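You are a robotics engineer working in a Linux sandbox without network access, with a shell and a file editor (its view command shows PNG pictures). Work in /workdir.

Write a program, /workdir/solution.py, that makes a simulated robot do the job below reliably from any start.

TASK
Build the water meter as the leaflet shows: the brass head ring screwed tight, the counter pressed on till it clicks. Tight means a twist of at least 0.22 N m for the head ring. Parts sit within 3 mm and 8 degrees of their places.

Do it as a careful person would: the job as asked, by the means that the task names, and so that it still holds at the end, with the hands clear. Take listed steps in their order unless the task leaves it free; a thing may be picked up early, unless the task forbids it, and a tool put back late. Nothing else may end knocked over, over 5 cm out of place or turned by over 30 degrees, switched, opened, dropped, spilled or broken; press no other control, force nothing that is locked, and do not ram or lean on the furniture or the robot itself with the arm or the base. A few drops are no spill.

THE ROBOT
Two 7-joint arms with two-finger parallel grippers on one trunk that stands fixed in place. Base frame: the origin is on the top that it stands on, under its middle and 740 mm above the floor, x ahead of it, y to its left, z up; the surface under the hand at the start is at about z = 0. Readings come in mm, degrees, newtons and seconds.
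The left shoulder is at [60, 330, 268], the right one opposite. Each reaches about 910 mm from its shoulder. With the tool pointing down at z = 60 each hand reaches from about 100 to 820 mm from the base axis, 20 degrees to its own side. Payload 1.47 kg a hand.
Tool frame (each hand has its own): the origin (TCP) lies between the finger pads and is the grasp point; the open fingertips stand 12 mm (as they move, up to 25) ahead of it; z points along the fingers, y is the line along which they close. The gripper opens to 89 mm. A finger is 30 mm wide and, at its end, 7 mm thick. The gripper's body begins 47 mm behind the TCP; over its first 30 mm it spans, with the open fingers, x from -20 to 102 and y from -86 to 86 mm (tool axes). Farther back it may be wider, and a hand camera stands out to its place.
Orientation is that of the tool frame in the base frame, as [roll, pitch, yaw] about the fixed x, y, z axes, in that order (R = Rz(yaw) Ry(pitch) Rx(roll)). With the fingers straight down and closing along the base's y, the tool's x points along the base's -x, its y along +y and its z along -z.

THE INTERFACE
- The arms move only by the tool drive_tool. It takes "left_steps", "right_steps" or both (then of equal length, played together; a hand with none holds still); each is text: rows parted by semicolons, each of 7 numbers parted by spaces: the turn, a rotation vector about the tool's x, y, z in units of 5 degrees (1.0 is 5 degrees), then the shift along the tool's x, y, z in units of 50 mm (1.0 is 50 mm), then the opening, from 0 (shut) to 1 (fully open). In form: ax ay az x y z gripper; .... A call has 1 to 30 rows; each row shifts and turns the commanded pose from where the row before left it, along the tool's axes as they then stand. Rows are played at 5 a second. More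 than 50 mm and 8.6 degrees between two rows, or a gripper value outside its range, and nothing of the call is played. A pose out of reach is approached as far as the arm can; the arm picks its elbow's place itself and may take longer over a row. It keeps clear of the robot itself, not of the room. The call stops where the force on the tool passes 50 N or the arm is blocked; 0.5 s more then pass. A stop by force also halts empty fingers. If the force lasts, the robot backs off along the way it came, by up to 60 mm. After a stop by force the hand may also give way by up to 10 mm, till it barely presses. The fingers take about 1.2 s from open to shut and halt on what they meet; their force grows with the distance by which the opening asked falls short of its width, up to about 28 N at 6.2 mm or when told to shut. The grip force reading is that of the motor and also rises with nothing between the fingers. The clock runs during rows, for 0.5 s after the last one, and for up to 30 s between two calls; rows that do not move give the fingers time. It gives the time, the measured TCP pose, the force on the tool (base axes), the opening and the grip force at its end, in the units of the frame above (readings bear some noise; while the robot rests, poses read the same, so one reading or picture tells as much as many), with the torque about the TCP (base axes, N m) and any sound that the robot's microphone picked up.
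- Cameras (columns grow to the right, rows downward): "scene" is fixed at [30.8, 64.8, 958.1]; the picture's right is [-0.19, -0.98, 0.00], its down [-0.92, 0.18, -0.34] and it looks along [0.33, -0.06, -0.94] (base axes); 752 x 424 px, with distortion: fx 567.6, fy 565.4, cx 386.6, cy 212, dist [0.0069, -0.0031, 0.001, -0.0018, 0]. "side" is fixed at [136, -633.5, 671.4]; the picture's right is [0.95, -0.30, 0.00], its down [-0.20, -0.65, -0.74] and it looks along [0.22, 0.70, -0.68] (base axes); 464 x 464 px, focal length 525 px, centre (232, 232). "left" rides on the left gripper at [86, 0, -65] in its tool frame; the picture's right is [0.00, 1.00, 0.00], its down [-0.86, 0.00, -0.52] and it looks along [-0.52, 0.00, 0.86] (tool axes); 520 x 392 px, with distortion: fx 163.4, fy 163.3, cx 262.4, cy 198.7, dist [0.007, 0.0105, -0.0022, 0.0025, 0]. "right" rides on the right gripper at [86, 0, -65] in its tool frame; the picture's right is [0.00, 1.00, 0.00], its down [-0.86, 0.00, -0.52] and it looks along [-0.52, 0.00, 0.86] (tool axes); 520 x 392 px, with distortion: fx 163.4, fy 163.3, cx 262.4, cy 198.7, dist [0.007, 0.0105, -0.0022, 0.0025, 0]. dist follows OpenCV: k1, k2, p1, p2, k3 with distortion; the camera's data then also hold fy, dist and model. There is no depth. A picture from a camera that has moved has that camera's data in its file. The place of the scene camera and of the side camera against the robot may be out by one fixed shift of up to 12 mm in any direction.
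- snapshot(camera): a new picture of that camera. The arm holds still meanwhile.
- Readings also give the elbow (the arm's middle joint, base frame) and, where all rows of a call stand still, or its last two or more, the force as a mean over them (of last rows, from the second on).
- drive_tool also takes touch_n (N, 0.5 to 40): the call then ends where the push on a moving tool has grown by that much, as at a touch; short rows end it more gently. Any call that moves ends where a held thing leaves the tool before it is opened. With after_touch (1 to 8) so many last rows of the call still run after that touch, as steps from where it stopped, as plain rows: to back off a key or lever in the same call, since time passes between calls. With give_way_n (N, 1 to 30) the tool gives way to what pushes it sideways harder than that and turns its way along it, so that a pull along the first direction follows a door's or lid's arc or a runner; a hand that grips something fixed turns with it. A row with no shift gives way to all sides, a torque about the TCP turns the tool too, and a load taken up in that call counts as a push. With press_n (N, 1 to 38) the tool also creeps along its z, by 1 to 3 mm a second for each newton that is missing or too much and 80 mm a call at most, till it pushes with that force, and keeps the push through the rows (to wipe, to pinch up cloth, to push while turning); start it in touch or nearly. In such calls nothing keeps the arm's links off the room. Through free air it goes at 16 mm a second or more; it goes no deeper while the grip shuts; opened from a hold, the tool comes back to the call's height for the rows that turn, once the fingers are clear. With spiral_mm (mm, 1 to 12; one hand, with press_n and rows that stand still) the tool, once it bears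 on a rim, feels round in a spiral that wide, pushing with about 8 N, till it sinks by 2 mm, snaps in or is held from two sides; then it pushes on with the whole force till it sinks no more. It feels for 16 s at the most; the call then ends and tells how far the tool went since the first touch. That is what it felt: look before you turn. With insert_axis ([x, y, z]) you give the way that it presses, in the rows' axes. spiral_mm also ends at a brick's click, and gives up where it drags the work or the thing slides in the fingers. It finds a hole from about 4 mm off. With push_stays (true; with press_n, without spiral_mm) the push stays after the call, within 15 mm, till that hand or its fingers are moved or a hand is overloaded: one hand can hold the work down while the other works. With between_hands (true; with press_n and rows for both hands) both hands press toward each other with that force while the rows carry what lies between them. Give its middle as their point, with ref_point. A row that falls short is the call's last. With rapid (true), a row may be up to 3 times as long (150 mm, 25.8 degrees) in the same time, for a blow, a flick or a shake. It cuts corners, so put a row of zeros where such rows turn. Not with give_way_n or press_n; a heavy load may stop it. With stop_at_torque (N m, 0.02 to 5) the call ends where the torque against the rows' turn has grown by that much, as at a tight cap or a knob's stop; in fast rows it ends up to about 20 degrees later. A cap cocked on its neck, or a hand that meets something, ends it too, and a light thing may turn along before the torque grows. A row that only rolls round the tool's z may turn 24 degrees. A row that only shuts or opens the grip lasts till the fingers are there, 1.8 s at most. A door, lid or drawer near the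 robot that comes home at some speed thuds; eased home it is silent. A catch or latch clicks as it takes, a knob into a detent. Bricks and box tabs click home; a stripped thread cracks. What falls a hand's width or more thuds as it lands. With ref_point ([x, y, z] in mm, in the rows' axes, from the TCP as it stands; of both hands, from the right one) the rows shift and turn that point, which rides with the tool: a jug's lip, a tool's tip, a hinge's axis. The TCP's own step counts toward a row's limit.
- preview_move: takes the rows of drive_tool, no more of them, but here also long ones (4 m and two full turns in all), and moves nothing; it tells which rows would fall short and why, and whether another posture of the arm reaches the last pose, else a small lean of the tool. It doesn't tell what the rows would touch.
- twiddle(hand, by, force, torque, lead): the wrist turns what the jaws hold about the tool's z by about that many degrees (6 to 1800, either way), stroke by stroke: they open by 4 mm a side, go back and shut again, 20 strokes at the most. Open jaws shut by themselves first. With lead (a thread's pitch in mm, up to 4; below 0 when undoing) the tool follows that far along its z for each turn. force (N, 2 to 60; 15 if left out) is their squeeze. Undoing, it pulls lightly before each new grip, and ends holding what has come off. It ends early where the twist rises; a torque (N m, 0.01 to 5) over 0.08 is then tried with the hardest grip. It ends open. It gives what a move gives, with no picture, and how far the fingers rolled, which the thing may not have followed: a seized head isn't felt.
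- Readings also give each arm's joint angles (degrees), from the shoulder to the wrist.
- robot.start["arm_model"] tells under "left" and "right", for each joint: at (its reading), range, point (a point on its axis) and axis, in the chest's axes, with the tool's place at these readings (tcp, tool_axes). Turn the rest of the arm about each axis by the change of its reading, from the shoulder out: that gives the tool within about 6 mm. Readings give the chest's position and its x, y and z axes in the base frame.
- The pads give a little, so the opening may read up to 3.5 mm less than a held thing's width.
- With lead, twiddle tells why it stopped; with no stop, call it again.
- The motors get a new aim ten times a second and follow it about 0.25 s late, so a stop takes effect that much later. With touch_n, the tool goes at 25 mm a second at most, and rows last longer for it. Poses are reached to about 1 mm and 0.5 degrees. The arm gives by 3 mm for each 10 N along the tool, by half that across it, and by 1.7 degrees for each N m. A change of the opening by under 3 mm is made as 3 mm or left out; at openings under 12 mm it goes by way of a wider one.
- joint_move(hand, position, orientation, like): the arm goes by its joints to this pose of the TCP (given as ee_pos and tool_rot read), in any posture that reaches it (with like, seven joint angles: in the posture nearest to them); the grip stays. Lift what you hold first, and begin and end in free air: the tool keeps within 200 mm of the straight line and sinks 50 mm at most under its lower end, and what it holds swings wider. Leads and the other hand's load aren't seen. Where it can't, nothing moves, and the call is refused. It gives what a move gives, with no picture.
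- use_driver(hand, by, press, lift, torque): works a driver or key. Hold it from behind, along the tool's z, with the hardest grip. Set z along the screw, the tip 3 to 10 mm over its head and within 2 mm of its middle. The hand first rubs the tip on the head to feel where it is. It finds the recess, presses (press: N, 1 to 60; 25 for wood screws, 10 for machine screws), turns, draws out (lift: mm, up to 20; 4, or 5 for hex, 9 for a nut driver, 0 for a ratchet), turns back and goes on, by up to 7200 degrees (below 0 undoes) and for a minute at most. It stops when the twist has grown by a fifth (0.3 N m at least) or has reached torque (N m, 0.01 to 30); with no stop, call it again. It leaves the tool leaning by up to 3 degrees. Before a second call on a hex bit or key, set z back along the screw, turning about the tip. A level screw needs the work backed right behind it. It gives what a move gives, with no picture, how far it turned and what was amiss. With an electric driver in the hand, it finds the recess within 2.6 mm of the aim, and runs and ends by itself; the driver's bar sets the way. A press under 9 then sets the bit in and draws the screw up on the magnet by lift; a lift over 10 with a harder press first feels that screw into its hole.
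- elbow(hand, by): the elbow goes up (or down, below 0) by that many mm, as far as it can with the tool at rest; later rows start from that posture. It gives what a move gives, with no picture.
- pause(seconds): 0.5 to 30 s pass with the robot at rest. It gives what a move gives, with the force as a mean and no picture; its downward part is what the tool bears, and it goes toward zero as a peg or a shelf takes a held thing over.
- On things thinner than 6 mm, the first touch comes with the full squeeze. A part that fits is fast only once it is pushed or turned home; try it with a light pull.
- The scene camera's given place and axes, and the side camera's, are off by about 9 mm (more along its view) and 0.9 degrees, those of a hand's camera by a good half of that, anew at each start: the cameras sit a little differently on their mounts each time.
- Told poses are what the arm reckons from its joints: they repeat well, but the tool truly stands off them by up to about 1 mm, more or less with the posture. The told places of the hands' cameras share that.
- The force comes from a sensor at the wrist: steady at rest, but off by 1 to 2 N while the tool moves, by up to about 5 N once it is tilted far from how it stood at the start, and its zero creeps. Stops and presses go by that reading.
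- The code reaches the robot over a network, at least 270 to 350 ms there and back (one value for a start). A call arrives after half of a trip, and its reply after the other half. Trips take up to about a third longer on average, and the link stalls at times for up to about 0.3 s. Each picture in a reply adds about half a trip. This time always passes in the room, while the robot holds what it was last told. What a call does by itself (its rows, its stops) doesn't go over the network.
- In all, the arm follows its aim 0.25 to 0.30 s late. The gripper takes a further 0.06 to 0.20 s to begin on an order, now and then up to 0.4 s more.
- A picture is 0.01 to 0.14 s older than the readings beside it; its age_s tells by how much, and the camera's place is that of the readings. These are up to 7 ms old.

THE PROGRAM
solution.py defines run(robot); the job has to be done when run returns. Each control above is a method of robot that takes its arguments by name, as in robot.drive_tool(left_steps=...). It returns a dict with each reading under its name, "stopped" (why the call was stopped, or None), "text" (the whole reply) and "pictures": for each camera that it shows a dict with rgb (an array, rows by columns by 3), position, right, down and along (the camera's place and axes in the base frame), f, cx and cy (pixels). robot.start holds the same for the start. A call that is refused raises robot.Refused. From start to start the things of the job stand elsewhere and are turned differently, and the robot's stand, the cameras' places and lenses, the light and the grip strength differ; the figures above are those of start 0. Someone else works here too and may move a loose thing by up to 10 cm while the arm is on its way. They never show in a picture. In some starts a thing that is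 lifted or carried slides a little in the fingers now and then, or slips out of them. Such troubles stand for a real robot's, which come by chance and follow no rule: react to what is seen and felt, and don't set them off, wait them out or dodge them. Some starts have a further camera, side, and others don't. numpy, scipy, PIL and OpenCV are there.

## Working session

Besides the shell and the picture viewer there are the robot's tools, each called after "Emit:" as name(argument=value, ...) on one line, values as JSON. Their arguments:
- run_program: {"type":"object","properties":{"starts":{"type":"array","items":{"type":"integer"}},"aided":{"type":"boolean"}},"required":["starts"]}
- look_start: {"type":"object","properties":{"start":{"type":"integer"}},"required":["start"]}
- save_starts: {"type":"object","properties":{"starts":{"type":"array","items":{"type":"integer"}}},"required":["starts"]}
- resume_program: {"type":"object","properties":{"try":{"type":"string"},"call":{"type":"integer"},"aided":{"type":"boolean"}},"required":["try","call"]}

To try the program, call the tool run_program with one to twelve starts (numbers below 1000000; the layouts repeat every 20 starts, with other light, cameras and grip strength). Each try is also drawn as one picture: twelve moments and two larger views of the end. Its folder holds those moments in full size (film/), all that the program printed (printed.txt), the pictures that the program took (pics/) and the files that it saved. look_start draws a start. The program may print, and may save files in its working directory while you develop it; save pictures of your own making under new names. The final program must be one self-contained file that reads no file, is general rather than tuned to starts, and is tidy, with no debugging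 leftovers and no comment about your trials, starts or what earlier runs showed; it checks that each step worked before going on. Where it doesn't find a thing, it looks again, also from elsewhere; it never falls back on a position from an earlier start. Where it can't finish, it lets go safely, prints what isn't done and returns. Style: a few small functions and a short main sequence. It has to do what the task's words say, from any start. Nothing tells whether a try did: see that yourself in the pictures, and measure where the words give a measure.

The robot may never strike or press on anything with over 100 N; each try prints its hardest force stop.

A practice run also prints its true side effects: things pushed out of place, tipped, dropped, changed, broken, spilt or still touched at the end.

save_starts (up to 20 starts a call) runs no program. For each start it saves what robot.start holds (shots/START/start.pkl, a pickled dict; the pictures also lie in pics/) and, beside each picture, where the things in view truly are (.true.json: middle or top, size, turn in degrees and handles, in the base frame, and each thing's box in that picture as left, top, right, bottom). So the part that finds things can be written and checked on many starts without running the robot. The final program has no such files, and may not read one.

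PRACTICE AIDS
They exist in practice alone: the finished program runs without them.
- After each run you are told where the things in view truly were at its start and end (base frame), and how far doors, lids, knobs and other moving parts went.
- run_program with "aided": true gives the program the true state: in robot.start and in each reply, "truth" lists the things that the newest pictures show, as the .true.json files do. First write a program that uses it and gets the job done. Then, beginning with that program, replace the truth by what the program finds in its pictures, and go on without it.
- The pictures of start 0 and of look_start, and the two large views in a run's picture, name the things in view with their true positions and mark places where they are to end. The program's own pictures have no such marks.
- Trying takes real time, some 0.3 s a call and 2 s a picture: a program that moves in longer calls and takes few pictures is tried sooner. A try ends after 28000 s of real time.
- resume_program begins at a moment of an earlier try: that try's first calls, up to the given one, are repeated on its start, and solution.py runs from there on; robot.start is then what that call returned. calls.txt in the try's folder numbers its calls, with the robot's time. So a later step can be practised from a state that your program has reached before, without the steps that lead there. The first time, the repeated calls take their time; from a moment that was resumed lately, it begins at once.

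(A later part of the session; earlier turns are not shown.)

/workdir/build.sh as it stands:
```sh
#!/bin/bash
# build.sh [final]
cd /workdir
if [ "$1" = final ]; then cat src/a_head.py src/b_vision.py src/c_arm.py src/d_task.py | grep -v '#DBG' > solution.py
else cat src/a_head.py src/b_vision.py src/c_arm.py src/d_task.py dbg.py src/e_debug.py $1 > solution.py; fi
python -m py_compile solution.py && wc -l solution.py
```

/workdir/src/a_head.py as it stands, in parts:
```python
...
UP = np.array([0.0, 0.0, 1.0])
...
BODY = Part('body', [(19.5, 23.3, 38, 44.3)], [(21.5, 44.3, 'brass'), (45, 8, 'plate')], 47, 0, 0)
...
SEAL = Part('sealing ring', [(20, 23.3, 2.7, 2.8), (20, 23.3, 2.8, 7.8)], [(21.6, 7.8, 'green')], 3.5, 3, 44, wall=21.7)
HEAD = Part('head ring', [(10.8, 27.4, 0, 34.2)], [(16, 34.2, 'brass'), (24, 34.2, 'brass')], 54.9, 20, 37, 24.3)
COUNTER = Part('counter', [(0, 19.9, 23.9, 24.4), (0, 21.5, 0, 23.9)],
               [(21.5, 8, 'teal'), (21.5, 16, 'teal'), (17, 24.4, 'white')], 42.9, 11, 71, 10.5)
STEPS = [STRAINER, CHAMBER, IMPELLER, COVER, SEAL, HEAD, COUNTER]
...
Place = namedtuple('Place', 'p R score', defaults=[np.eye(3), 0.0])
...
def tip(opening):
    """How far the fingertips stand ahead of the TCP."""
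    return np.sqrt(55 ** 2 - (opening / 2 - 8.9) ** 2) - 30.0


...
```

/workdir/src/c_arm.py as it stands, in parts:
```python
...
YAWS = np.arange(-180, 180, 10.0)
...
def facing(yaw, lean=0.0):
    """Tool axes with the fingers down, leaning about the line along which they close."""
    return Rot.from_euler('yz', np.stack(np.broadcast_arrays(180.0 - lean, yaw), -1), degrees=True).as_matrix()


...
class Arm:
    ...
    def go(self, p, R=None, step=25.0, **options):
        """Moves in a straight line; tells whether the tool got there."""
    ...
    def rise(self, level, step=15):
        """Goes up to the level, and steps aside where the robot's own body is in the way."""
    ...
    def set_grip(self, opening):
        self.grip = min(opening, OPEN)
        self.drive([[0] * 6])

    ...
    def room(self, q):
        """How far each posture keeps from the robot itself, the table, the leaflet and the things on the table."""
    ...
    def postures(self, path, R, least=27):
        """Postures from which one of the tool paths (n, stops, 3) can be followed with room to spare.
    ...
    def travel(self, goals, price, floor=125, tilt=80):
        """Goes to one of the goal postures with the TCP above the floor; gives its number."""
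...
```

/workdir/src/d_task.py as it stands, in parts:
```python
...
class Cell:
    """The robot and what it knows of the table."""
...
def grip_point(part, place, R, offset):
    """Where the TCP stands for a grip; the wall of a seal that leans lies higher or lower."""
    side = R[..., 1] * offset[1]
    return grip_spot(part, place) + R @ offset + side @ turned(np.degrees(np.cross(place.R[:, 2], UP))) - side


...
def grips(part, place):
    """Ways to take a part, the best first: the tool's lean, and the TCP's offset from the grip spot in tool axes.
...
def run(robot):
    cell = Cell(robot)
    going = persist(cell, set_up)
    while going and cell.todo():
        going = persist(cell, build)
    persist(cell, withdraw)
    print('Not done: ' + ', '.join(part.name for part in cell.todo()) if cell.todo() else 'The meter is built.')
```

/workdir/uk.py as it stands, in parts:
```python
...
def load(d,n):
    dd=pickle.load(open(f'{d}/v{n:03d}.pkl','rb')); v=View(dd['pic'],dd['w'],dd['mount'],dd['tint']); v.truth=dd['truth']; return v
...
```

Emit:
run_program(starts=[220,221,222,223,224,225,226,227,228,229])

```text
start 220: the program ran to its end; ended at 999 s after 508 calls; force stops 0; side effects: none; picture: runs/104_start220/film.png
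truly, at the start (base frame, mm): water meter body middle [340.0, -20.0, 22.0], turned -6.0 degrees; strainer basket middle [168.0, 192.0, 17.0], turned -122.0 degrees; measuring chamber middle [401.0, 205.0, 26.0], turned 39.0 degrees; impeller middle [259.0, 354.0, 24.0], turned 165.0 degrees; chamber cover middle [359.0, 323.0, 18.0], turned 143.0 degrees; sealing ring middle [150.0, -196.0, 4.0], turned -17.0 degrees; head ring middle [334.0, -249.0, 22.0], turned -119.0 degrees; counter middle [327.0, -329.0, 17.0], turned 171.0 degrees; water meter leaflet middle [607.0, 82.0, 133.0], turned -87.0 degrees; meter insert tray middle [320.0, 220.0, 6.0], turned -90.0 degrees; meter head tray middle [362.0, -283.0, 6.0], turned -97.0 degrees
truly, at the end (base frame, mm): water meter body middle [340.0, -20.0, 22.0], turned -6.0 degrees; strainer basket middle [340.0, -19.0, 36.0], turned -129.0 degrees; measuring chamber middle [340.0, -18.0, 42.0], turned -9.0 degrees; impeller middle [340.0, -19.0, 50.0], turned 128.0 degrees; chamber cover middle [340.0, -19.0, 70.0], turned 94.0 degrees; sealing ring middle [339.0, -19.0, 48.0], turned -32.0 degrees; head ring middle [340.0, -20.0, 54.0], turned -72.0 degrees; counter middle [340.0, -19.0, 83.0], turned -103.0 degrees; meter head tray middle [362.0, -283.0, 6.0], turned -97.0 degrees; meter insert tray middle [320.0, 220.0, 6.0], turned -90.0 degrees
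Setback: the sealing ring slipped out.
Setback: the counter slipped out.
The meter is built.

start 221: the program ran to its end; ended at 1172 s after 642 calls; force stops 0; side effects: none; picture: runs/104_start221/film.png
truly, at the start (base frame, mm): water meter body middle [256.0, 232.0, 22.0], turned 167.0 degrees; strainer basket middle [62.0, 460.0, 17.0], turned -57.0 degrees; measuring chamber middle [290.0, 374.0, 26.0], turned -134.0 degrees; impeller middle [182.0, 406.0, 29.0], turned 47.0 degrees; chamber cover middle [411.0, 353.0, 13.0], turned 132.0 degrees; sealing ring middle [220.0, 9.0, 9.0], turned 20.0 degrees; head ring middle [299.0, -141.0, 22.0], turned 161.0 degrees; counter middle [377.0, -123.0, 17.0], turned 27.0 degrees; water meter leaflet middle [562.0, 254.0, 133.0], turned -93.0 degrees; meter insert tray middle [270.0, 470.0, 6.0], turned -90.0 degrees; meter head tray middle [289.0, -55.0, 6.0], turned -81.0 degrees
truly, at the end (base frame, mm): water meter body middle [256.0, 232.0, 22.0], turned 167.0 degrees; strainer basket middle [256.0, 231.0, 36.0], turned 79.0 degrees; measuring chamber middle [256.0, 230.0, 42.0], turned -93.0 degrees; impeller middle [256.0, 231.0, 50.0], turned 30.0 degrees; chamber cover middle [256.0, 231.0, 70.0], turned 152.0 degrees; sealing ring middle [256.0, 232.0, 48.0], turned -76.0 degrees; head ring middle [256.0, 232.0, 54.0], turned 79.0 degrees; counter middle [256.0, 231.0, 83.0], turned -34.0 degrees; meter insert tray middle [270.0, 470.0, 6.0], turned -90.0 degrees; water meter leaflet middle [562.0, 254.0, 133.0], turned -93.0 degrees
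Setback: the measuring chamber slipped out.
Setback: the measuring chamber slipped out.
The meter is built.

start 222: the program ran to its end; ended at 728 s after 374 calls; force stops 0; side effects: none; picture: runs/104_start222/film.png
truly, at the start (base frame, mm): water meter body middle [267.0, -64.0, 22.0], turned 94.0 degrees; strainer basket middle [271.0, 210.0, 22.0], turned 70.0 degrees; measuring chamber middle [317.0, 77.0, 26.0], turned -71.0 degrees; impeller middle [91.0, 98.0, 24.0], turned 140.0 degrees; chamber cover middle [409.0, 134.0, 18.0], turned -121.0 degrees; sealing ring middle [271.0, -258.0, 9.0], turned -96.0 degrees; head ring middle [382.0, -360.0, 22.0], turned -116.0 degrees; counter middle [343.0, -245.0, 17.0], turned -22.0 degrees; water meter leaflet middle [578.0, 21.0, 133.0], turned -85.0 degrees; meter insert tray middle [320.0, 170.0, 6.0], turned -90.0 degrees; meter head tray middle [313.0, -318.0, 6.0], turned -96.0 degrees
truly, at the end (base frame, mm): water meter body middle [267.0, -64.0, 22.0], turned 95.0 degrees; strainer basket middle [267.0, -63.0, 36.0], turned 31.0 degrees; measuring chamber middle [267.0, -63.0, 42.0], turned -80.0 degrees; impeller middle [267.0, -63.0, 50.0], turned -62.0 degrees; chamber cover middle [267.0, -63.0, 70.0], turned -110.0 degrees; sealing ring middle [267.0, -63.0, 48.0], turned -154.0 degrees; head ring middle [267.0, -64.0, 54.0], turned -125.0 degrees; counter middle [267.0, -63.0, 83.0], turned 17.0 degrees; meter head tray middle [313.0, -318.0, 6.0], turned -96.0 degrees; meter insert tray middle [320.0, 170.0, 6.0], turned -90.0 degrees
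The meter is built.

start 223: the program ran to its end; ended at 919 s after 461 calls; force stops 0; side effects: none; picture: runs/104_start223/film.png
truly, at the start (base frame, mm): water meter body middle [353.0, -117.0, 22.0], turned -163.0 degrees; strainer basket middle [279.0, 51.0, 22.0], turned -88.0 degrees; measuring chamber middle [340.0, 121.0, 26.0], turned -20.0 degrees; impeller middle [119.0, 46.0, 24.0], turned -71.0 degrees; chamber cover middle [393.0, 5.0, 18.0], turned -138.0 degrees; sealing ring middle [255.0, -316.0, 9.0], turned -55.0 degrees; head ring middle [375.0, -395.0, 22.0], turned -26.0 degrees; counter middle [294.0, -438.0, 17.0], turned -49.0 degrees; meter insert tray middle [325.0, 107.0, 6.0], turned -88.0 degrees; water meter leaflet middle [615.0, -215.0, 133.0], turned -87.0 degrees; meter head tray middle [313.0, -386.0, 6.0], turned -91.0 degrees
truly, at the end (base frame, mm): water meter body middle [353.0, -116.0, 22.0], turned -163.0 degrees; strainer basket middle [353.0, -116.0, 36.0], turned -108.0 degrees; measuring chamber middle [353.0, -116.0, 42.0], turned -60.0 degrees; impeller middle [353.0, -115.0, 50.0], turned -117.0 degrees; chamber cover middle [353.0, -116.0, 70.0], turned -169.0 degrees; sealing ring middle [353.0, -117.0, 48.0], turned 9.0 degrees; head ring middle [353.0, -116.0, 54.0], turned 32.0 degrees; counter middle [353.0, -116.0, 83.0], turned 31.0 degrees; meter head tray middle [313.0, -386.0, 6.0], turned -91.0 degrees
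Setback: the sealing ring has shifted in the fingers.
Setback: the sealing ring has shifted in the fingers.
The meter is built.

start 224: the program ran to its end; ended at 1528 s after 657 calls; force stops 0; side effects: none; picture: runs/104_start224/film.png
truly, at the start (base frame, mm): water meter body middle [267.0, -13.0, 22.0], turned -165.0 degrees; strainer basket middle [181.0, 300.0, 22.0], turned 56.0 degrees; measuring chamber middle [275.0, 214.0, 26.0], turned -22.0 degrees; impeller middle [-20.0, 202.0, 24.0], turned 165.0 degrees; chamber cover middle [300.0, 124.0, 18.0], turned -112.0 degrees; sealing ring middle [36.0, -222.0, 4.0], turned 47.0 degrees; head ring middle [333.0, -210.0, 22.0], turned 38.0 degrees; counter middle [253.0, -361.0, 17.0], turned 31.0 degrees; water meter leaflet middle [513.0, -85.0, 133.0], turned -93.0 degrees; meter head tray middle [280.0, -281.0, 6.0], turned -91.0 degrees; meter insert tray middle [245.0, 213.0, 6.0], turned -89.0 degrees
truly, at the end (base frame, mm): water meter body middle [267.0, -13.0, 22.0], turned -165.0 degrees; strainer basket middle [267.0, -13.0, 37.0], turned 86.0 degrees; measuring chamber middle [268.0, -13.0, 42.0], turned -42.0 degrees; impeller middle [269.0, -13.0, 50.0], turned -100.0 degrees; chamber cover middle [269.0, -13.0, 70.0], turned 179.0 degrees; sealing ring middle [64.0, -33.0, 4.0], turned -26.0 degrees; head ring middle [333.0, -210.0, 22.0], turned 38.0 degrees; counter middle [253.0, -361.0, 17.0], turned 31.0 degrees; meter head tray middle [280.0, -281.0, 6.0], turned -91.0 degrees; meter insert tray middle [245.0, 213.0, 6.0], turned -89.0 degrees
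Setback: the sealing ring slipped out.
Setback: the sealing ring slipped out.
Setback: a place is out of reach.
Setback: a place is out of reach.
Setback: a place is out of reach.
Setback: a place is out of reach.
Setback: a place is out of reach.
Setback: a place is out of reach.
Setback: a place is out of reach.
Setback: a place is out of reach.
Setback: a place is out of reach.
Setback: a place is out of reach.
Not done: sealing ring, head ring, counter

start 225: the program ran to its end; ended at 959 s after 503 calls; force stops 1, the hardest at 50 N; side effects: none; picture: runs/104_start225/film.png
truly, at the start (base frame, mm): water meter body middle [267.0, -72.0, 22.0], turned -34.0 degrees; strainer basket middle [129.0, 239.0, 17.0], turned -65.0 degrees; measuring chamber middle [281.0, 209.0, 26.0], turned -171.0 degrees; impeller middle [227.0, 237.0, 29.0], turned -73.0 degrees; chamber cover middle [312.0, 134.0, 18.0], turned 110.0 degrees; sealing ring middle [161.0, -328.0, 9.0], turned -107.0 degrees; head ring middle [242.0, -224.0, 22.0], turned 109.0 degrees; counter middle [279.0, -381.0, 17.0], turned 77.0 degrees; meter insert tray middle [286.0, 162.0, 6.0], turned -89.0 degrees; water meter leaflet middle [553.0, -120.0, 133.0], turned -94.0 degrees; meter head tray middle [241.0, -313.0, 6.0], turned -93.0 degrees
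truly, at the end (base frame, mm): water meter body middle [267.0, -71.0, 22.0], turned -34.0 degrees; strainer basket middle [267.0, -71.0, 36.0], turned -115.0 degrees; measuring chamber middle [267.0, -71.0, 42.0], turned 159.0 degrees; impeller middle [267.0, -72.0, 50.0], turned -6.0 degrees; chamber cover middle [267.0, -72.0, 70.0], turned 35.0 degrees; sealing ring middle [267.0, -72.0, 48.0], turned -168.0 degrees; head ring middle [267.0, -71.0, 54.0], turned 155.0 degrees; counter middle [267.0, -72.0, 83.0], turned -88.0 degrees; meter head tray middle [241.0, -313.0, 6.0], turned -93.0 degrees; meter insert tray middle [286.0, 162.0, 6.0], turned -89.0 degrees
Setback: the sealing ring has shifted in the fingers.
Setback: the counter has moved.
The meter is built.

start 226: the program ran to its end; ended at 892 s after 480 calls; force stops 0; side effects: none; picture: runs/104_start226/film.png
truly, at the start (base frame, mm): water meter body middle [200.0, -50.0, 22.0], turned -172.0 degrees; strainer basket middle [38.0, 195.0, 17.0], turned -140.0 degrees; measuring chamber middle [302.0, 303.0, 26.0], turned 110.0 degrees; impeller middle [231.0, 215.0, 29.0], turned 13.0 degrees; chamber cover middle [336.0, 214.0, 18.0], turned -166.0 degrees; sealing ring middle [34.0, -219.0, 4.0], turned -31.0 degrees; head ring middle [321.0, -209.0, 22.0], turned -88.0 degrees; counter middle [218.0, -174.0, 17.0], turned 136.0 degrees; water meter leaflet middle [572.0, 13.0, 133.0], turned -89.0 degrees; meter insert tray middle [295.0, 207.0, 6.0], turned -83.0 degrees; meter head tray middle [278.0, -260.0, 6.0], turned -88.0 degrees
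truly, at the end (base frame, mm): water meter body middle [201.0, -49.0, 22.0], turned -172.0 degrees; strainer basket middle [201.0, -50.0, 36.0], turned -121.0 degrees; measuring chamber middle [201.0, -49.0, 42.0], turned 29.0 degrees; impeller middle [201.0, -49.0, 50.0], turned -27.0 degrees; chamber cover middle [201.0, -50.0, 70.0], turned -123.0 degrees; sealing ring middle [200.0, -49.0, 48.0], turned -101.0 degrees; head ring middle [201.0, -49.0, 54.0], turned -134.0 degrees; counter middle [201.0, -50.0, 83.0], turned -174.0 degrees; meter head tray middle [278.0, -260.0, 6.0], turned -88.0 degrees; meter insert tray middle [295.0, 207.0, 6.0], turned -83.0 degrees
Setback: the fingers met something on the way to the strainer basket.
The meter is built.

start 227: the program ran to its end; ended at 1024 s after 523 calls; force stops 0; side effects: none; picture: runs/104_start227/film.png
truly, at the start (base frame, mm): water meter body middle [237.0, -16.0, 22.0], turned -165.0 degrees; strainer basket middle [66.0, 159.0, 17.0], turned 66.0 degrees; measuring chamber middle [409.0, 270.0, 26.0], turned 180.0 degrees; impeller middle [135.0, 155.0, 24.0], turned -84.0 degrees; chamber cover middle [421.0, 189.0, 18.0], turned 83.0 degrees; sealing ring middle [238.0, -233.0, 9.0], turned -108.0 degrees; head ring middle [397.0, -273.0, 22.0], turned -100.0 degrees; counter middle [345.0, -377.0, 17.0], turned -166.0 degrees; meter head tray middle [323.0, -285.0, 6.0], turned -73.0 degrees; water meter leaflet middle [601.0, 75.0, 133.0], turned -93.0 degrees; meter insert tray middle [330.0, 209.0, 6.0], turned -86.0 degrees
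truly, at the end (base frame, mm): water meter body middle [237.0, -16.0, 22.0], turned -165.0 degrees; strainer basket middle [237.0, -15.0, 36.0], turned 146.0 degrees; measuring chamber middle [237.0, -15.0, 42.0], turned -129.0 degrees; impeller middle [237.0, -15.0, 50.0], turned -72.0 degrees; chamber cover middle [237.0, -15.0, 70.0], turned 1.0 degrees; sealing ring middle [237.0, -16.0, 48.0], turned -68.0 degrees; head ring middle [237.0, -16.0, 54.0], turned -98.0 degrees; counter middle [237.0, -15.0, 83.0], turned -96.0 degrees; meter head tray middle [324.0, -284.0, 6.0], turned -73.0 degrees; meter insert tray middle [330.0, 209.0, 6.0], turned -86.0 degrees
Setback: the chamber cover has moved.
Setback: the sealing ring has shifted in the fingers.
The meter is built.

start 228: the program ran to its end; ended at 900 s after 476 calls; force stops 0; side effects: none; picture: runs/104_start228/film.png
truly, at the start (base frame, mm): water meter body middle [363.0, -23.0, 22.0], turned 136.0 degrees; strainer basket middle [192.0, 197.0, 17.0], turned 6.0 degrees; measuring chamber middle [357.0, 264.0, 26.0], turned -149.0 degrees; impeller middle [274.0, 244.0, 29.0], turned 39.0 degrees; chamber cover middle [424.0, 144.0, 18.0], turned -119.0 degrees; sealing ring middle [211.0, -253.0, 9.0], turned -120.0 degrees; head ring middle [365.0, -310.0, 22.0], turned 111.0 degrees; counter middle [302.0, -395.0, 17.0], turned 92.0 degrees; meter insert tray middle [351.0, 245.0, 6.0], turned -92.0 degrees; water meter leaflet middle [613.0, 59.0, 133.0], turned -92.0 degrees; meter head tray middle [297.0, -299.0, 6.0], turned -79.0 degrees
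truly, at the end (base frame, mm): water meter body middle [362.0, -24.0, 22.0], turned 136.0 degrees; strainer basket middle [363.0, -23.0, 36.0], turned -7.0 degrees; measuring chamber middle [363.0, -24.0, 42.0], turned -168.0 degrees; impeller middle [363.0, -24.0, 50.0], turned 23.0 degrees; chamber cover middle [363.0, -24.0, 70.0], turned -159.0 degrees; sealing ring middle [363.0, -24.0, 48.0], turned 144.0 degrees; head ring middle [362.0, -24.0, 54.0], turned 170.0 degrees; counter middle [363.0, -24.0, 83.0], turned 141.0 degrees; meter head tray middle [297.0, -299.0, 6.0], turned -79.0 degrees; meter insert tray middle [351.0, 245.0, 6.0], turned -92.0 degrees
Setback: the strainer basket slipped out.
Setback: the measuring chamber slipped out.
The meter is built.

start 229: the program ran to its end; ended at 772 s after 396 calls; force stops 0; side effects: none; picture: runs/104_start229/film.png
truly, at the start (base frame, mm): water meter body middle [262.0, -160.0, 22.0], turned -179.0 degrees; strainer basket middle [81.0, 108.0, 17.0], turned 79.0 degrees; measuring chamber middle [220.0, 69.0, 26.0], turned 15.0 degrees; impeller middle [173.0, 37.0, 29.0], turned 81.0 degrees; chamber cover middle [284.0, 15.0, 18.0], turned -132.0 degrees; sealing ring middle [56.0, -421.0, 4.0], turned 45.0 degrees; head ring middle [297.0, -463.0, 22.0], turned 103.0 degrees; counter middle [246.0, -379.0, 17.0], turned -112.0 degrees; water meter leaflet middle [515.0, -164.0, 133.0], turned -89.0 degrees; meter insert tray middle [210.0, 38.0, 6.0], turned -90.0 degrees; meter head tray middle [237.0, -449.0, 6.0], turned -95.0 degrees
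truly, at the end (base frame, mm): water meter body middle [262.0, -161.0, 22.0], turned -179.0 degrees; strainer basket middle [262.0, -161.0, 36.0], turned -126.0 degrees; measuring chamber middle [262.0, -162.0, 42.0], turned 16.0 degrees; impeller middle [263.0, -161.0, 50.0], turned 83.0 degrees; chamber cover middle [262.0, -161.0, 70.0], turned -162.0 degrees; head ring middle [262.0, -161.0, 54.0], turned 158.0 degrees; counter middle [262.0, -161.0, 83.0], turned -74.0 degrees; meter head tray middle [237.0, -449.0, 6.0], turned -95.0 degrees; water meter leaflet middle [515.0, -164.0, 133.0], turned -89.0 degrees
Setback: the counter slipped out.
The meter is built.
```

```bash
cd /workdir && for s in 224 225; do echo $s; awk '{printf "%s:%s%s ", $1,$2,substr($4,1,1)} END{print ""}' runs/104_start$s/calls.txt | fold -w 200 | sed -n "$([ $s = 224 ] && echo 13,21 || echo 18,27)p"; done; python - <<'EOF'
import glob,cv2,numpy as np
def tiles(run,sel):
    fs=sorted(glob.glob(f'runs/{run}/pics/*_right.png')+glob.glob(f'runs/{run}/pics/*_left.png'),key=lambda f:int(f.split('/')[-1].split('_')[0]))
    out=[]
    for f in sel(fs):
        im=(255*(cv2.imread(f)[40:340,60:460]/255.)**.7).astype(np.uint8).copy(); cv2.putText(im,run[-3:]+' '+f.split('/')[-1][:4],(2,12),0,.45,(0,255,255),1); out.append(im)
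    return out
t=tiles('104_start224',lambda fs:fs[-4:])+tiles('104_start229',lambda fs:fs[-26:-18])
cv2.imwrite('tmp/a.png',np.vstack([np.hstack(t[i:i+4]) for i in range(0,len(t),4)]))
EOF
```

```text
224
.9j 234:416.9j 235:418.9j 236:420.2p 237:420.6s 238:423.5d 239:426.8j 240:429.9j 241:431.2p 242:431.6s 243:433.4d 244:434.7p 245:435.1s 246:436.9d 247:440.6d 248:441.9p 249:443.0d 250:444.4p 251:445.8
p 252:446.2s 253:448.6d 254:449.7d 255:452.6d 256:455.2d 257:456.6d 258:460.1j 259:461.8j 260:463.1p 261:463.5s 262:467.3j 263:468.6p 264:469.0s 265:472.8j 266:474.1p 267:474.5s 268:483.9j 269:487.9j 
270:489.2p 271:489.7s 272:492.4j 273:494.7j 274:496.1p 275:496.4s 276:506.8d 277:509.2d 278:510.6j 279:514.1j 280:515.4p 281:515.8s 282:517.4d 283:518.7p 284:519.1s 285:520.9d 286:524.6d 287:526.0p 28
8:527.1d 289:528.5p 290:529.8p 291:530.2s 292:532.7d 293:533.9d 294:536.8d 295:539.6d 296:542.3d 297:543.9j 298:546.6d 299:548.1j 300:549.4d 301:550.7d 302:553.8j 303:555.4j 304:556.8p 305:557.1s 306:
560.8j 307:562.1p 308:562.5s 309:565.8j 310:567.1p 311:567.5s 312:574.6j 313:576.4j 314:578.3j 315:579.8j 316:581.2j 317:583.2d 318:587.0j 319:588.3p 320:588.6s 321:590.4j 322:592.6j 323:594.0p 324:59
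4.3s 325:597.2j 326:598.6p 327:599.0s 328:600.6j 329:602.5j 330:603.9p 331:604.2s 332:607.0j 333:609.3d 334:611.1j 335:612.5p 336:612.8s 337:614.6j 338:616.9j 339:618.3p 340:618.7s 341:621.5j 342:622.
9p 343:623.3s 344:624.9j 345:626.7j 346:628.1p 347:628.5s 348:660.5j 349:662.5j 350:663.9p 351:664.3s 352:681.6j 353:683.0p 354:683.4s 355:692.7d 356:698.2d 357:699.9j 358:702.2j 359:703.8j 360:705.2p
 361:705.6s 362:709.5j 363:710.9p 364:711.2s 365:714.8j 366:716.3j 367:717.7j 368:719.2j 369:720.3d 370:721.9j 371:723.2p 372:723.6s 373:725.3j 374:727.5j 375:728.9p 376:729.3s 377:732.3j 378:733.6p 3
79:734.0s 380:735.6j 381:738.2j 382:739.6p 383:740.0s 384:743.6j 385:745.7d 386:747.2j 387:750.9j 388:752.2p 389:752.6s 390:755.0j 391:756.4p 392:756.7s 393:759.5j 394:760.8p 395:761.2s 396:763.5j 397
225
.8p 325:573.4d 326:575.1d 327:577.2j 328:578.5p 329:578.8s 330:582.5j 331:583.8p 332:584.1s 333:587.5d 334:589.7j 335:591.0d 336:594.3d 337:595.6p 338:597.1d 339:598.5p 340:600.1d 341:601.4p 342:604.2
d 343:606.0d 344:608.6j 345:610.0p 346:610.3s 347:613.9j 348:615.2p 349:615.5s 350:618.5d 351:621.8j 352:623.1d 353:626.5d 354:627.9p 355:629.0d 356:630.3p 357:633.0d 358:634.8d 359:636.6j 360:637.9p 
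361:638.2s 362:642.0j 363:643.3p 364:643.7s 365:646.9j 366:648.5j 367:649.9p 368:650.2s 369:652.4d 370:655.5j 371:656.8p 372:657.1s 373:658.8d 374:660.1p 375:660.5s 376:662.2d 377:666.1d 378:667.4p 37
9:668.5d 380:669.8p 381:670.9d 382:672.2p 383:673.3d 384:674.6p 385:675.9p 386:676.2s 387:679.3d 388:680.4d 389:683.3d 390:685.5d 391:687.2d 392:688.8d 393:690.3j 394:691.6p 395:691.9s 396:695.1d 397:
696.4p 398:697.5d 399:698.8p 400:704.0d 401:708.6d 402:710.1d 403:712.2d 404:713.5d 405:714.8p 406:715.1s 407:716.5d 408:719.2j 409:720.5p 410:720.8s 411:726.2d 412:727.5p 413:728.6d 414:730.0p 415:79
5.3t 416:808.7t 417:810.0d 418:812.0d 419:813.6j 420:815.4j 421:816.7p 422:817.0s 423:819.4d 424:822.8j 425:825.6j 426:827.0p 427:827.3s 428:829.0d 429:830.3p 430:830.7s 431:832.5d 432:836.4d 433:837.
7p 434:838.8d 435:840.1p 436:841.4p 437:841.7s 438:845.1d 439:847.0j 440:848.8j 441:850.0d 442:851.4p 443:851.7s 444:853.6j 445:855.4j 446:856.7p 447:857.0s 448:859.1d 449:864.7j 450:867.2j 451:869.8j
 452:872.5j 453:874.1j 454:875.4p 455:875.8s 456:877.5d 457:878.8p 458:879.1s 459:881.0d 460:884.6d 461:886.0p 462:887.0d 463:888.3p 464:889.6p 465:890.0s 466:893.2d 467:894.2d 468:897.1d 469:898.9d 4
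70:901.2d 471:903.4d 472:905.5d 473:907.6d 474:909.7d 475:911.2j 476:912.5p 477:912.8s 478:916.0d 479:917.3p 480:918.4d 481:919.7p 482:921.6d 483:925.4d 484:926.9d 485:928.3d 486:929.6d 487:930.9p 488
:931.2s 489:933.7d 490:936.0j 491:938.4j 492:941.0j 493:942.3p 494:942.6s 495:944.0d 496:948.0d 497:950.0d 498:951.7d 499:952.8d 500:954.7j 501:956.2j 502:957.6j 503:959.0j 
```

View /workdir/tmp/a.png

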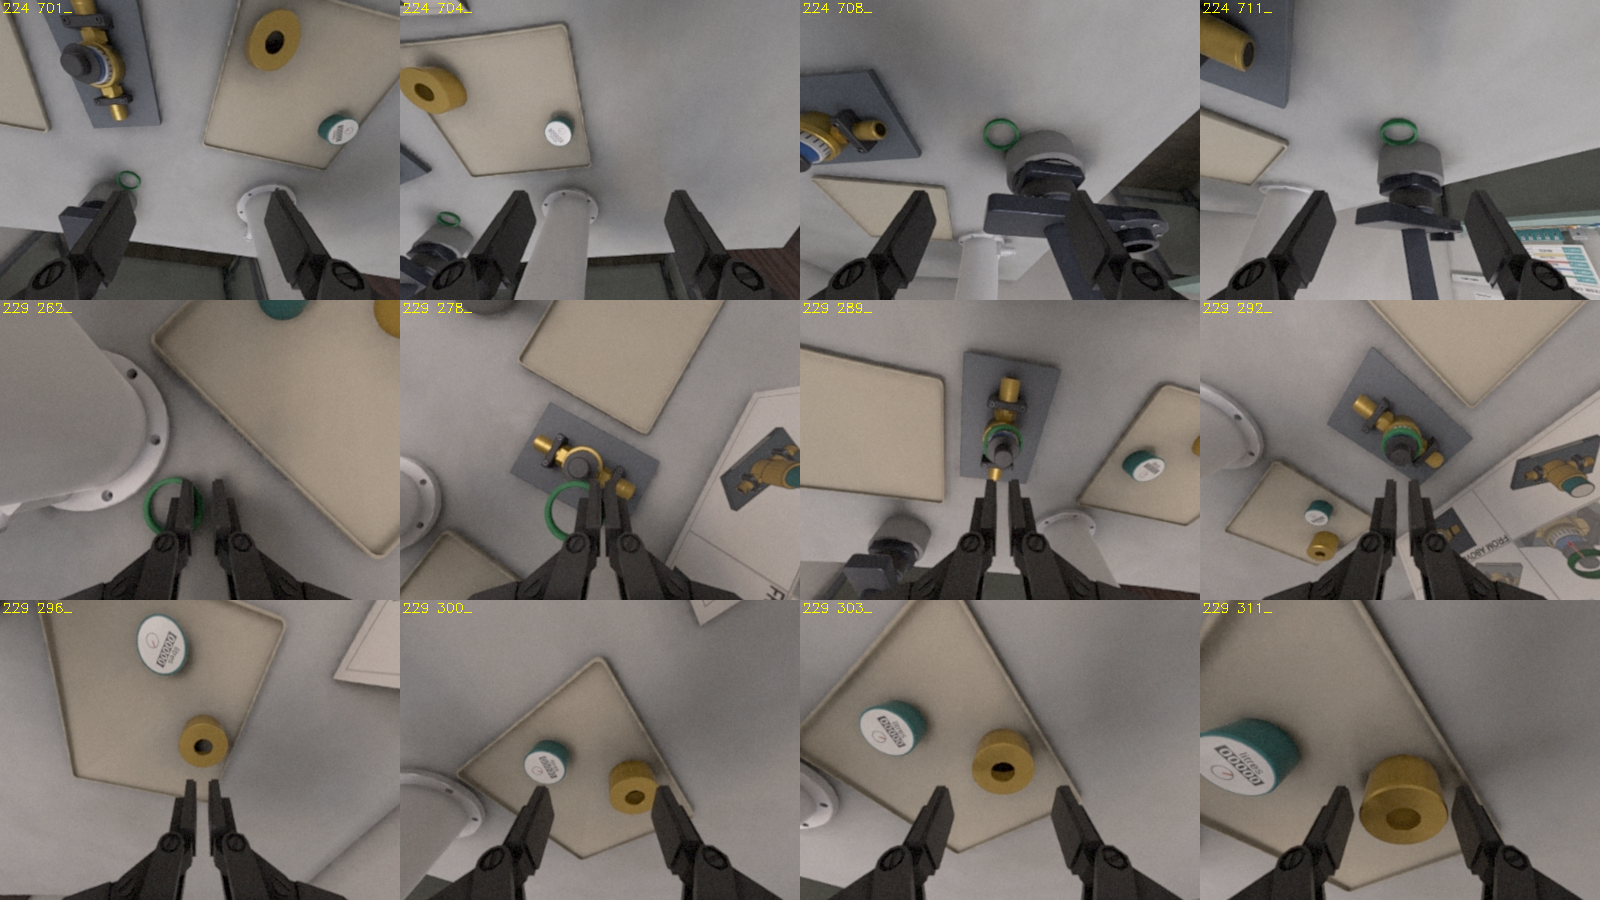

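```bash
cd /workdir && cat > solution.py <<'EOF'
def run(robot):
    print('\n'.join(l for l in robot.start['text'].split('\n') if l.startswith(('stop', 'clock', 'right_e', 'right_ft', 'right_m', 'the right'))))
EOF
```

```text
(no output)
```

Emit:
resume_program(try="104_start225", call=401)

```text
start 225: the program ran to its end; ended at 709 s after 0 calls; force stops 1, the hardest at 50 N; side effects: wm head is still touched; picture: runs/105_start225/film.png
truly, at the start (base frame, mm): water meter body middle [267.0, -72.0, 22.0], turned -34.0 degrees; strainer basket middle [129.0, 239.0, 17.0], turned -65.0 degrees; measuring chamber middle [281.0, 209.0, 26.0], turned -171.0 degrees; impeller middle [227.0, 237.0, 29.0], turned -73.0 degrees; chamber cover middle [312.0, 134.0, 18.0], turned 110.0 degrees; sealing ring middle [161.0, -328.0, 9.0], turned -107.0 degrees; head ring middle [242.0, -224.0, 22.0], turned 109.0 degrees; counter middle [279.0, -381.0, 17.0], turned 77.0 degrees; meter insert tray middle [286.0, 162.0, 6.0], turned -89.0 degrees; water meter leaflet middle [553.0, -120.0, 133.0], turned -94.0 degrees; meter head tray middle [241.0, -313.0, 6.0], turned -93.0 degrees
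truly, at the end (base frame, mm): water meter body middle [267.0, -71.0, 22.0], turned -34.0 degrees; strainer basket middle [267.0, -71.0, 37.0], turned -115.0 degrees; measuring chamber middle [267.0, -71.0, 42.0], turned 160.0 degrees; impeller middle [267.0, -72.0, 50.0], turned -6.0 degrees; chamber cover middle [267.0, -72.0, 70.0], turned 36.0 degrees; sealing ring middle [267.0, -72.0, 48.0], turned -168.0 degrees; head ring middle [267.0, -71.0, 58.0], turned 166.0 degrees; counter middle [279.0, -381.0, 17.0], turned 77.0 degrees; meter insert tray middle [286.0, 162.0, 6.0], turned -89.0 degrees; meter head tray middle [241.0, -313.0, 6.0], turned -93.0 degrees; water meter leaflet middle [553.0, -120.0, 133.0], turned -94.0 degrees
clock: 708.6
right_ee_pos: [267.5, -70.8, 77.6]
right_ft_force: [-0.7, -0.8, -0.4]
right_mean force: [-0.05, -1.01, 3.03]
right_ft_torque: [0.44, 0.14, 0.03]
right_elbow: [168.0, -394.1, 537.9]
the right tool went since the first touch: [-0.6, -2.3, -8.3]
stops so far: 1, the hardest at 50 N
stopped in row 3 (right hand): the force on the tool passed its limit at 50 N (the readings are from after the stop); the commanded pose is now the measured one
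```

```bash
cd /workdir && cat > tmp/sp.py <<'EOF'
def show(r):
    print(' | '.join(l[:110] for l in r['text'].split('\n') if l.startswith(('stop', 'clock', 'right_ee', 'right_ft', 'right_m', 'the right'))))
def run(robot):
    show(robot.start)
    rows = '; '.join(['0 0 0 0 0 0 0'] * 3)
    up = '0 0 0 0 0 -0.06 0; ' * 5
    import numpy as np
    from scipy.spatial.transform import Rotation as Rot
    p0 = np.array(robot.start['right_ee_pos'])
    for mm in (4, 2, 3, 4, 2, 3, 4, 2, 3):
        print('spiral', mm)
        r = robot.drive_tool(right_steps=rows, press_n=6, spiral_mm=mm); show(r)
        r = robot.drive_tool(right_steps=up[:-2])
        R = Rot.from_euler('xyz', r['right_tool_rot'], degrees=True).as_matrix()
        d = (p0 - r['right_ee_pos']) * [1, 1, 0] @ R / 50
        robot.drive_tool(right_steps=f'0 0 0 {d[0]:.4f} {d[1]:.4f} 0 0')
        r = robot.drive_tool(right_steps='; '.join(['0 0 0 0 0 0.04 0'] * 12), touch_n=3); print('touch', r['right_ee_pos'])
EOF
cp tmp/sp.py solution.py
```

```text
(no output)
```

Emit:
resume_program(try="104_start225", call=400)

```text
start 225: the program ran to its end; ended at 832 s after 36 calls; force stops 0; side effects: wm head is still touched; picture: runs/106_start225/film.png
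truly, at the start (base frame, mm): water meter body middle [267.0, -72.0, 22.0], turned -34.0 degrees; strainer basket middle [129.0, 239.0, 17.0], turned -65.0 degrees; measuring chamber middle [281.0, 209.0, 26.0], turned -171.0 degrees; impeller middle [227.0, 237.0, 29.0], turned -73.0 degrees; chamber cover middle [312.0, 134.0, 18.0], turned 110.0 degrees; sealing ring middle [161.0, -328.0, 9.0], turned -107.0 degrees; head ring middle [242.0, -224.0, 22.0], turned 109.0 degrees; counter middle [279.0, -381.0, 17.0], turned 77.0 degrees; meter insert tray middle [286.0, 162.0, 6.0], turned -89.0 degrees; water meter leaflet middle [553.0, -120.0, 133.0], turned -94.0 degrees; meter head tray middle [241.0, -313.0, 6.0], turned -93.0 degrees
truly, at the end (base frame, mm): water meter body middle [266.0, -69.0, 22.0], turned -36.0 degrees; strainer basket middle [266.0, -69.0, 37.0], turned -113.0 degrees; measuring chamber middle [265.0, -69.0, 42.0], turned 159.0 degrees; impeller middle [265.0, -69.0, 50.0], turned -10.0 degrees; chamber cover middle [265.0, -70.0, 70.0], turned 35.0 degrees; sealing ring middle [266.0, -69.0, 48.0], turned -174.0 degrees; head ring middle [266.0, -69.0, 60.0], turned 164.0 degrees; counter middle [279.0, -381.0, 17.0], turned 77.0 degrees; meter insert tray middle [286.0, 162.0, 6.0], turned -89.0 degrees; meter head tray middle [241.0, -313.0, 6.0], turned -93.0 degrees; water meter leaflet middle [553.0, -120.0, 133.0], turned -94.0 degrees
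again, or is held from two sides; the commanded pose is now t
touch [266.7, -69.9, 87.4]
spiral 3
clock: 729.0 | right_ee_pos: [266.1, -70.7, 78.5] | right_ft_force: [0.8, 2.1, -3.2] | right_mean force: [-0.04, 0.13, 2.93] | right_ft_torque: [-0.03, -0.07, 0.01] | the right tool went since the first touch: [-1.2, -1.3, -8.1] | stopped in row 3 (right hand): it sank and bears again, or is held from two sides; the commanded pose is now t
touch [266.5, -70.7, 79.0]
spiral 4
clock: 741.8 | right_ee_pos: [266.3, -70.8, 78.6] | right_ft_force: [-0.3, 0.2, 0.5] | right_mean force: [-0.08, 1.8, 4.56] | right_ft_torque: [-0.09, -0.04, 0.02] | the right tool went since the first touch: [-0.2, -0.2, -0.3] | stopped in row 3 (right hand): it sank and bears again, or is held from two sides; the commanded pose is now t
touch [266.9, -68.8, 88.9]
spiral 2
clock: 750.7 | right_ee_pos: [266.4, -70.6, 79.2] | right_ft_force: [1.2, -0.1, 0.1] | right_mean force: [0.09, -0.14, 3.04] | right_ft_torque: [-0.18, 0.02, 0.02] | the right tool went since the first touch: [-0.7, -1.6, -8.5] | stopped in row 3 (right hand): it sank and bears again, or is held from two sides; the commanded pose is now t
touch [266.4, -70.1, 79.8]
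spiral 3
clock: 762.5 | right_ee_pos: [266.5, -71.0, 79.7] | right_ft_force: [-0.3, 1.3, 0.1] | right_mean force: [-0.03, -0.5, 4.56] | right_ft_torque: [-0.11, 0.0, 0.03] | the right tool went since the first touch: [0.3, -1.2, 0.1] | stopped in row 3 (right hand): it sank and bears again, or is held from two sides; the commanded pose is now t
touch [266.4, -70.3, 80.0]
spiral 4
clock: 775.0 | right_ee_pos: [266.3, -70.4, 79.8] | right_ft_force: [-0.1, 0.7, 0.4] | right_mean force: [-0.3, 1.64, 4.84] | right_ft_torque: [-0.04, -0.04, 0.05] | the right tool went since the first touch: [-0.1, -0.1, -0.2] | stopped in row 3 (right hand): it sank and bears again, or is held from two sides; the commanded pose is now t
touch [267.4, -68.6, 83.1]
spiral 2
clock: 796.9 | right_ee_pos: [274.3, -66.2, 161.0] | right_ft_force: [0.2, 1.0, -1.4] | right_mean force: [-0.01, 0.27, -8.22] | right_ft_torque: [-0.13, 0.01, 0.04] | the right tool went since the first touch: [6.8, 2.4, 77.8]
touch [265.7, -70.1, 153.4]
spiral 3
clock: 825.2 | right_ee_pos: [259.0, -68.4, 94.8] | right_ft_force: [1.1, -1.2, 6.2] | right_mean force: [0.55, 0.72, 3.22] | right_ft_torque: [-0.14, -0.11, 0.02] | the right tool went since the first touch: [-1.7, 1.7, -0.3]
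touch [266.7, -69.2, 85.8]
```

```bash
cd /workdir && cp tmp/final_c.py solution.py && cat > ve.py <<'EOF'
import pickle,types,numpy as np
from solution import *
np.set_printoptions(suppress=True,precision=1,linewidth=200)
st=pickle.load(open('shots/4/start.pkl','rb'))
robot=types.SimpleNamespace(start=st); cell=Cell(robot); cell.centre=np.array([267,-13,0.]); cell.half_width=840; cell.front=420
cell.built=([BODY]+STEPS)[:5]
cell.places={HEAD.name:Place(np.array([333,-210,3.])),COUNTER.name:Place(np.array([253,-361,3.]))}
cell.arms[0].q=np.array([26.7,-58.8,-41.0,141.3,-34.3,89.9,-87.7]); arm=cell.arms[1]; arm.width=13.5
place=Place(np.array([64,-33,0.])); cell.places[SEAL.name]=place
for lean,offset in grips(SEAL,place)+[(l,np.array([13.5,s*21.7,1-tip(3.5)])) for l in (-62,) for s in (1,-1)]:
    R=facing(YAWS,lean); p=grip_point(SEAL,place,R,offset)
    for name,path in (('grip only',p[:,None]),('+50',np.stack([p+UP*50,p],1)),('back',np.stack([p-R[:,:,2]*70,p],1))):
        q,k,price=arm.postures(path,R,least=1)
        if len(q): i=np.argmin(price); print(lean,offset[1],name,'room',-price[i]/10,'yaw',YAWS[k[i]],q[i])
        else: print(lean,offset[1],name,'none')
EOF
python ve.py
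```

```text
-25 21.7 grip only room 2.7430645059425274 yaw -110.0 [  77.9   -5.3   -2.1  162.6 -130.6    3.4  135.7]
-25 21.7 +50 none
-25 21.7 back room -37.256935494057515 yaw -110.0 [ -82.3   17.7 -166.   162.4  141.7  -19.9 -103.7]
-25 -21.7 grip only none
-25 -21.7 +50 none
-25 -21.7 back none
-35 21.7 grip only room 3.883931534072559 yaw -120.0 [ -57.7   14.3  141.7  172.  -123.    25.7  141.5]
-35 21.7 +50 none
-35 21.7 back room -36.11606846593061 yaw -120.0 [-105.    21.5 -113.4  171.5  126.9  -18.7  -48. ]
-35 -21.7 grip only room 5.239490302074657 yaw -30.0 [ 124.1 -103.3 -111.5  167.1  -91.9   70.8  -40.1]
-35 -21.7 +50 none
-35 -21.7 back room 5.239490302074451 yaw -30.0 [  75.5  -27.6  -16.9  172.    42.4   42.8 -123.4]
-45 21.7 grip only room 10.757235878840234 yaw -110.0 [-144.5   55.   -68.   170.5  166.    18.6  -76.2]
-45 21.7 +50 room 2.728944403109999 yaw -120.0 [-132.4   48.2  -75.8  172.   132.     2.1  -36.2]
-45 21.7 back room -31.724782978748664 yaw -120.0 [-121.6   52.5 -113.1  172.  -143.3  -12.3 -150.4]
-45 -21.7 grip only room 15.777878983542166 yaw -20.0 [-55.  100.   67.6 160.6 -76.4  66.6 -60.3]
-45 -21.7 +50 room 1.9526671100741808 yaw -60.0 [ 131.3  -47.2 -105.7  172.  -127.9    0.7   30.1]
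-45 -21.7 back room 15.77787898354201 yaw -20.0 [ 100.1  -15.6  -53.1  162.1   38.4   52.  -140.8]
-55 21.7 grip only room 16.096202971441002 yaw -70.0 [ -53.4   76.2   44.9  164.3 -150.5   11.1   21.6]
-55 21.7 +50 room 4.9832288616963325 yaw -120.0 [-132.2   52.3  -98.5  170.6 -143.7    0.9 -142. ]
-55 21.7 back room 11.601910264968126 yaw -50.0 [ 154.5   22.9 -114.4  170.1   83.7   77.1 -160.3]
-55 -21.7 grip only room 21.06651144044713 yaw 0.0 [ -18.1   43.4   65.3  149.8    3.8   47.9 -129.6]
-55 -21.7 +50 room 6.27982135215494 yaw -30.0 [-71.  105.7  65.1 166.3 -72.1  67.4 -59.3]
-55 -21.7 back room 21.066511440447087 yaw 0.0 [-38.3  80.3  78.7 140.3 -35.1  72.5 -95.9]
-62 21.7 grip only room 24.80686096253895 yaw -70.0 [-47.9  74.   54.1 159.  165.4   2.8  77.1]
-62 21.7 +50 room 1.2753224397885035 yaw -70.0 [124.8 -53.7 -87.7 172.  128.5   8.7 152.2]
-62 21.7 back room 21.82898316948622 yaw -50.0 [  96.9  -80.2 -121.9  170.1  -55.9   40.8  -80.2]
-62 -21.7 grip only room 23.66004196704182 yaw 0.0 [  46.3   22.7    5.6  142.    45.4   70.6 -165.9]
-62 -21.7 +50 room 7.57519860237695 yaw -30.0 [ 129.   -29.3  -88.5  167.3   46.3   43.4 -146.6]
-62 -21.7 back room 22.835009104937626 yaw 0.0 [ -13.7   37.3   56.3  137.1   13.4   67.4 -140.7]
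```

```bash
cd /workdir && cat > x10.py <<'EOF'
def run(robot):
    cell = Cell(robot); cell.half_width = 840; cell.centre = np.array([267., -13, 0]); cell.front = 420
    cell.built = ([BODY] + STEPS)[:5]
    place = Place(np.array([64, -33, 0.]), score=1)
    cell.places = {SEAL.name: place, HEAD.name: Place(np.array([333, -210, 3.]), score=1), COUNTER.name: Place(np.array([253, -361, 3.]), score=1)}
    arm = cell.arms[1]; arm.set_grip(13.5)
    for lean, side, yaw in ((-55, -1, 0), (-55, -1, -20), (-55, -1, -40), (-45, -1, -20), (-55, 1, -50), (-62, 1, -50)):
        offset = np.array([13.5, side * 21.7, 1 - tip(3.5)])
        R = facing(np.array([yaw * 1.]), lean); p = grip_point(SEAL, place, R, offset)
        way = -R[0, :, 2] * [1, 1, 0]; way = way / np.linalg.norm(way)
        out = p + way * 60 + UP * 100
        q, k, price = arm.postures(np.stack([out, p + way * 60 + UP * 20, p], 1), R, least=1)
        if not len(q): print(lean, side, yaw, 'none'); continue
        ok = arm.room(q) > 27; q, price = q[ok], price[ok]
        try:
            i = arm.travel(q, price * 5, floor=100)
        except Stuck as e:
            print(lean, side, yaw, e); continue
        ok = arm.go(p[0] + way * 60 + UP * 20, R[0], touch_n=4)
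        d = (p[0] + UP * 10 - arm.aim[0]) @ R[0] / 50 / 12
        r = robot.preview_move(right_steps='; '.join([f'0 0 0 {d[0]:.4f} {d[1]:.4f} {d[2]:.4f} 0.15'] * 12))
        print(lean, side, yaw, 'room', -price[i] / 10, ok, r['text'][:330].replace('\n', ' '))
        arm.rise(140)
EOF
./build.sh x10.py
```

```text
1383 solution.py
```

Emit:
resume_program(try="104_start224", call=303)

```text
start 224: the program ran to its end; ended at 625 s after 32 calls; force stops 0; side effects: none; picture: runs/107_start224/film.png
truly, at the start (base frame, mm): water meter body middle [267.0, -13.0, 22.0], turned -165.0 degrees; strainer basket middle [181.0, 300.0, 22.0], turned 56.0 degrees; measuring chamber middle [275.0, 214.0, 26.0], turned -22.0 degrees; impeller middle [-20.0, 202.0, 24.0], turned 165.0 degrees; chamber cover middle [300.0, 124.0, 18.0], turned -112.0 degrees; sealing ring middle [36.0, -222.0, 4.0], turned 47.0 degrees; head ring middle [333.0, -210.0, 22.0], turned 38.0 degrees; counter middle [253.0, -361.0, 17.0], turned 31.0 degrees; water meter leaflet middle [513.0, -85.0, 133.0], turned -93.0 degrees; meter head tray middle [280.0, -281.0, 6.0], turned -91.0 degrees; meter insert tray middle [245.0, 213.0, 6.0], turned -89.0 degrees
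truly, at the end (base frame, mm): water meter body middle [267.0, -13.0, 22.0], turned -165.0 degrees; strainer basket middle [267.0, -13.0, 37.0], turned 86.0 degrees; measuring chamber middle [268.0, -13.0, 42.0], turned -42.0 degrees; impeller middle [269.0, -13.0, 50.0], turned -100.0 degrees; chamber cover middle [269.0, -13.0, 70.0], turned 179.0 degrees; sealing ring middle [64.0, -33.0, 4.0], turned -26.0 degrees; head ring middle [333.0, -210.0, 22.0], turned 38.0 degrees; counter middle [253.0, -361.0, 17.0], turned 31.0 degrees; meter head tray middle [280.0, -281.0, 6.0], turned -91.0 degrees; meter insert tray middle [245.0, 213.0, 6.0], turned -89.0 degrees; water meter leaflet middle [513.0, -85.0, 133.0], turned -93.0 degrees
-55 -1 0 room 20.998400163391523 True every row is in reach
-55 -1 -20 room 18.94910115655574 True every row is in reach
-55 -1 -40 room 15.706218517780115 True every row is in reach
-45 -1 -20 room 15.727123311097586 True every row is in reach
-55 1 -50 room -28.39808973506347 True every row is in reach
-62 1 -50 room 21.82898316948615 True every row is in reach
```

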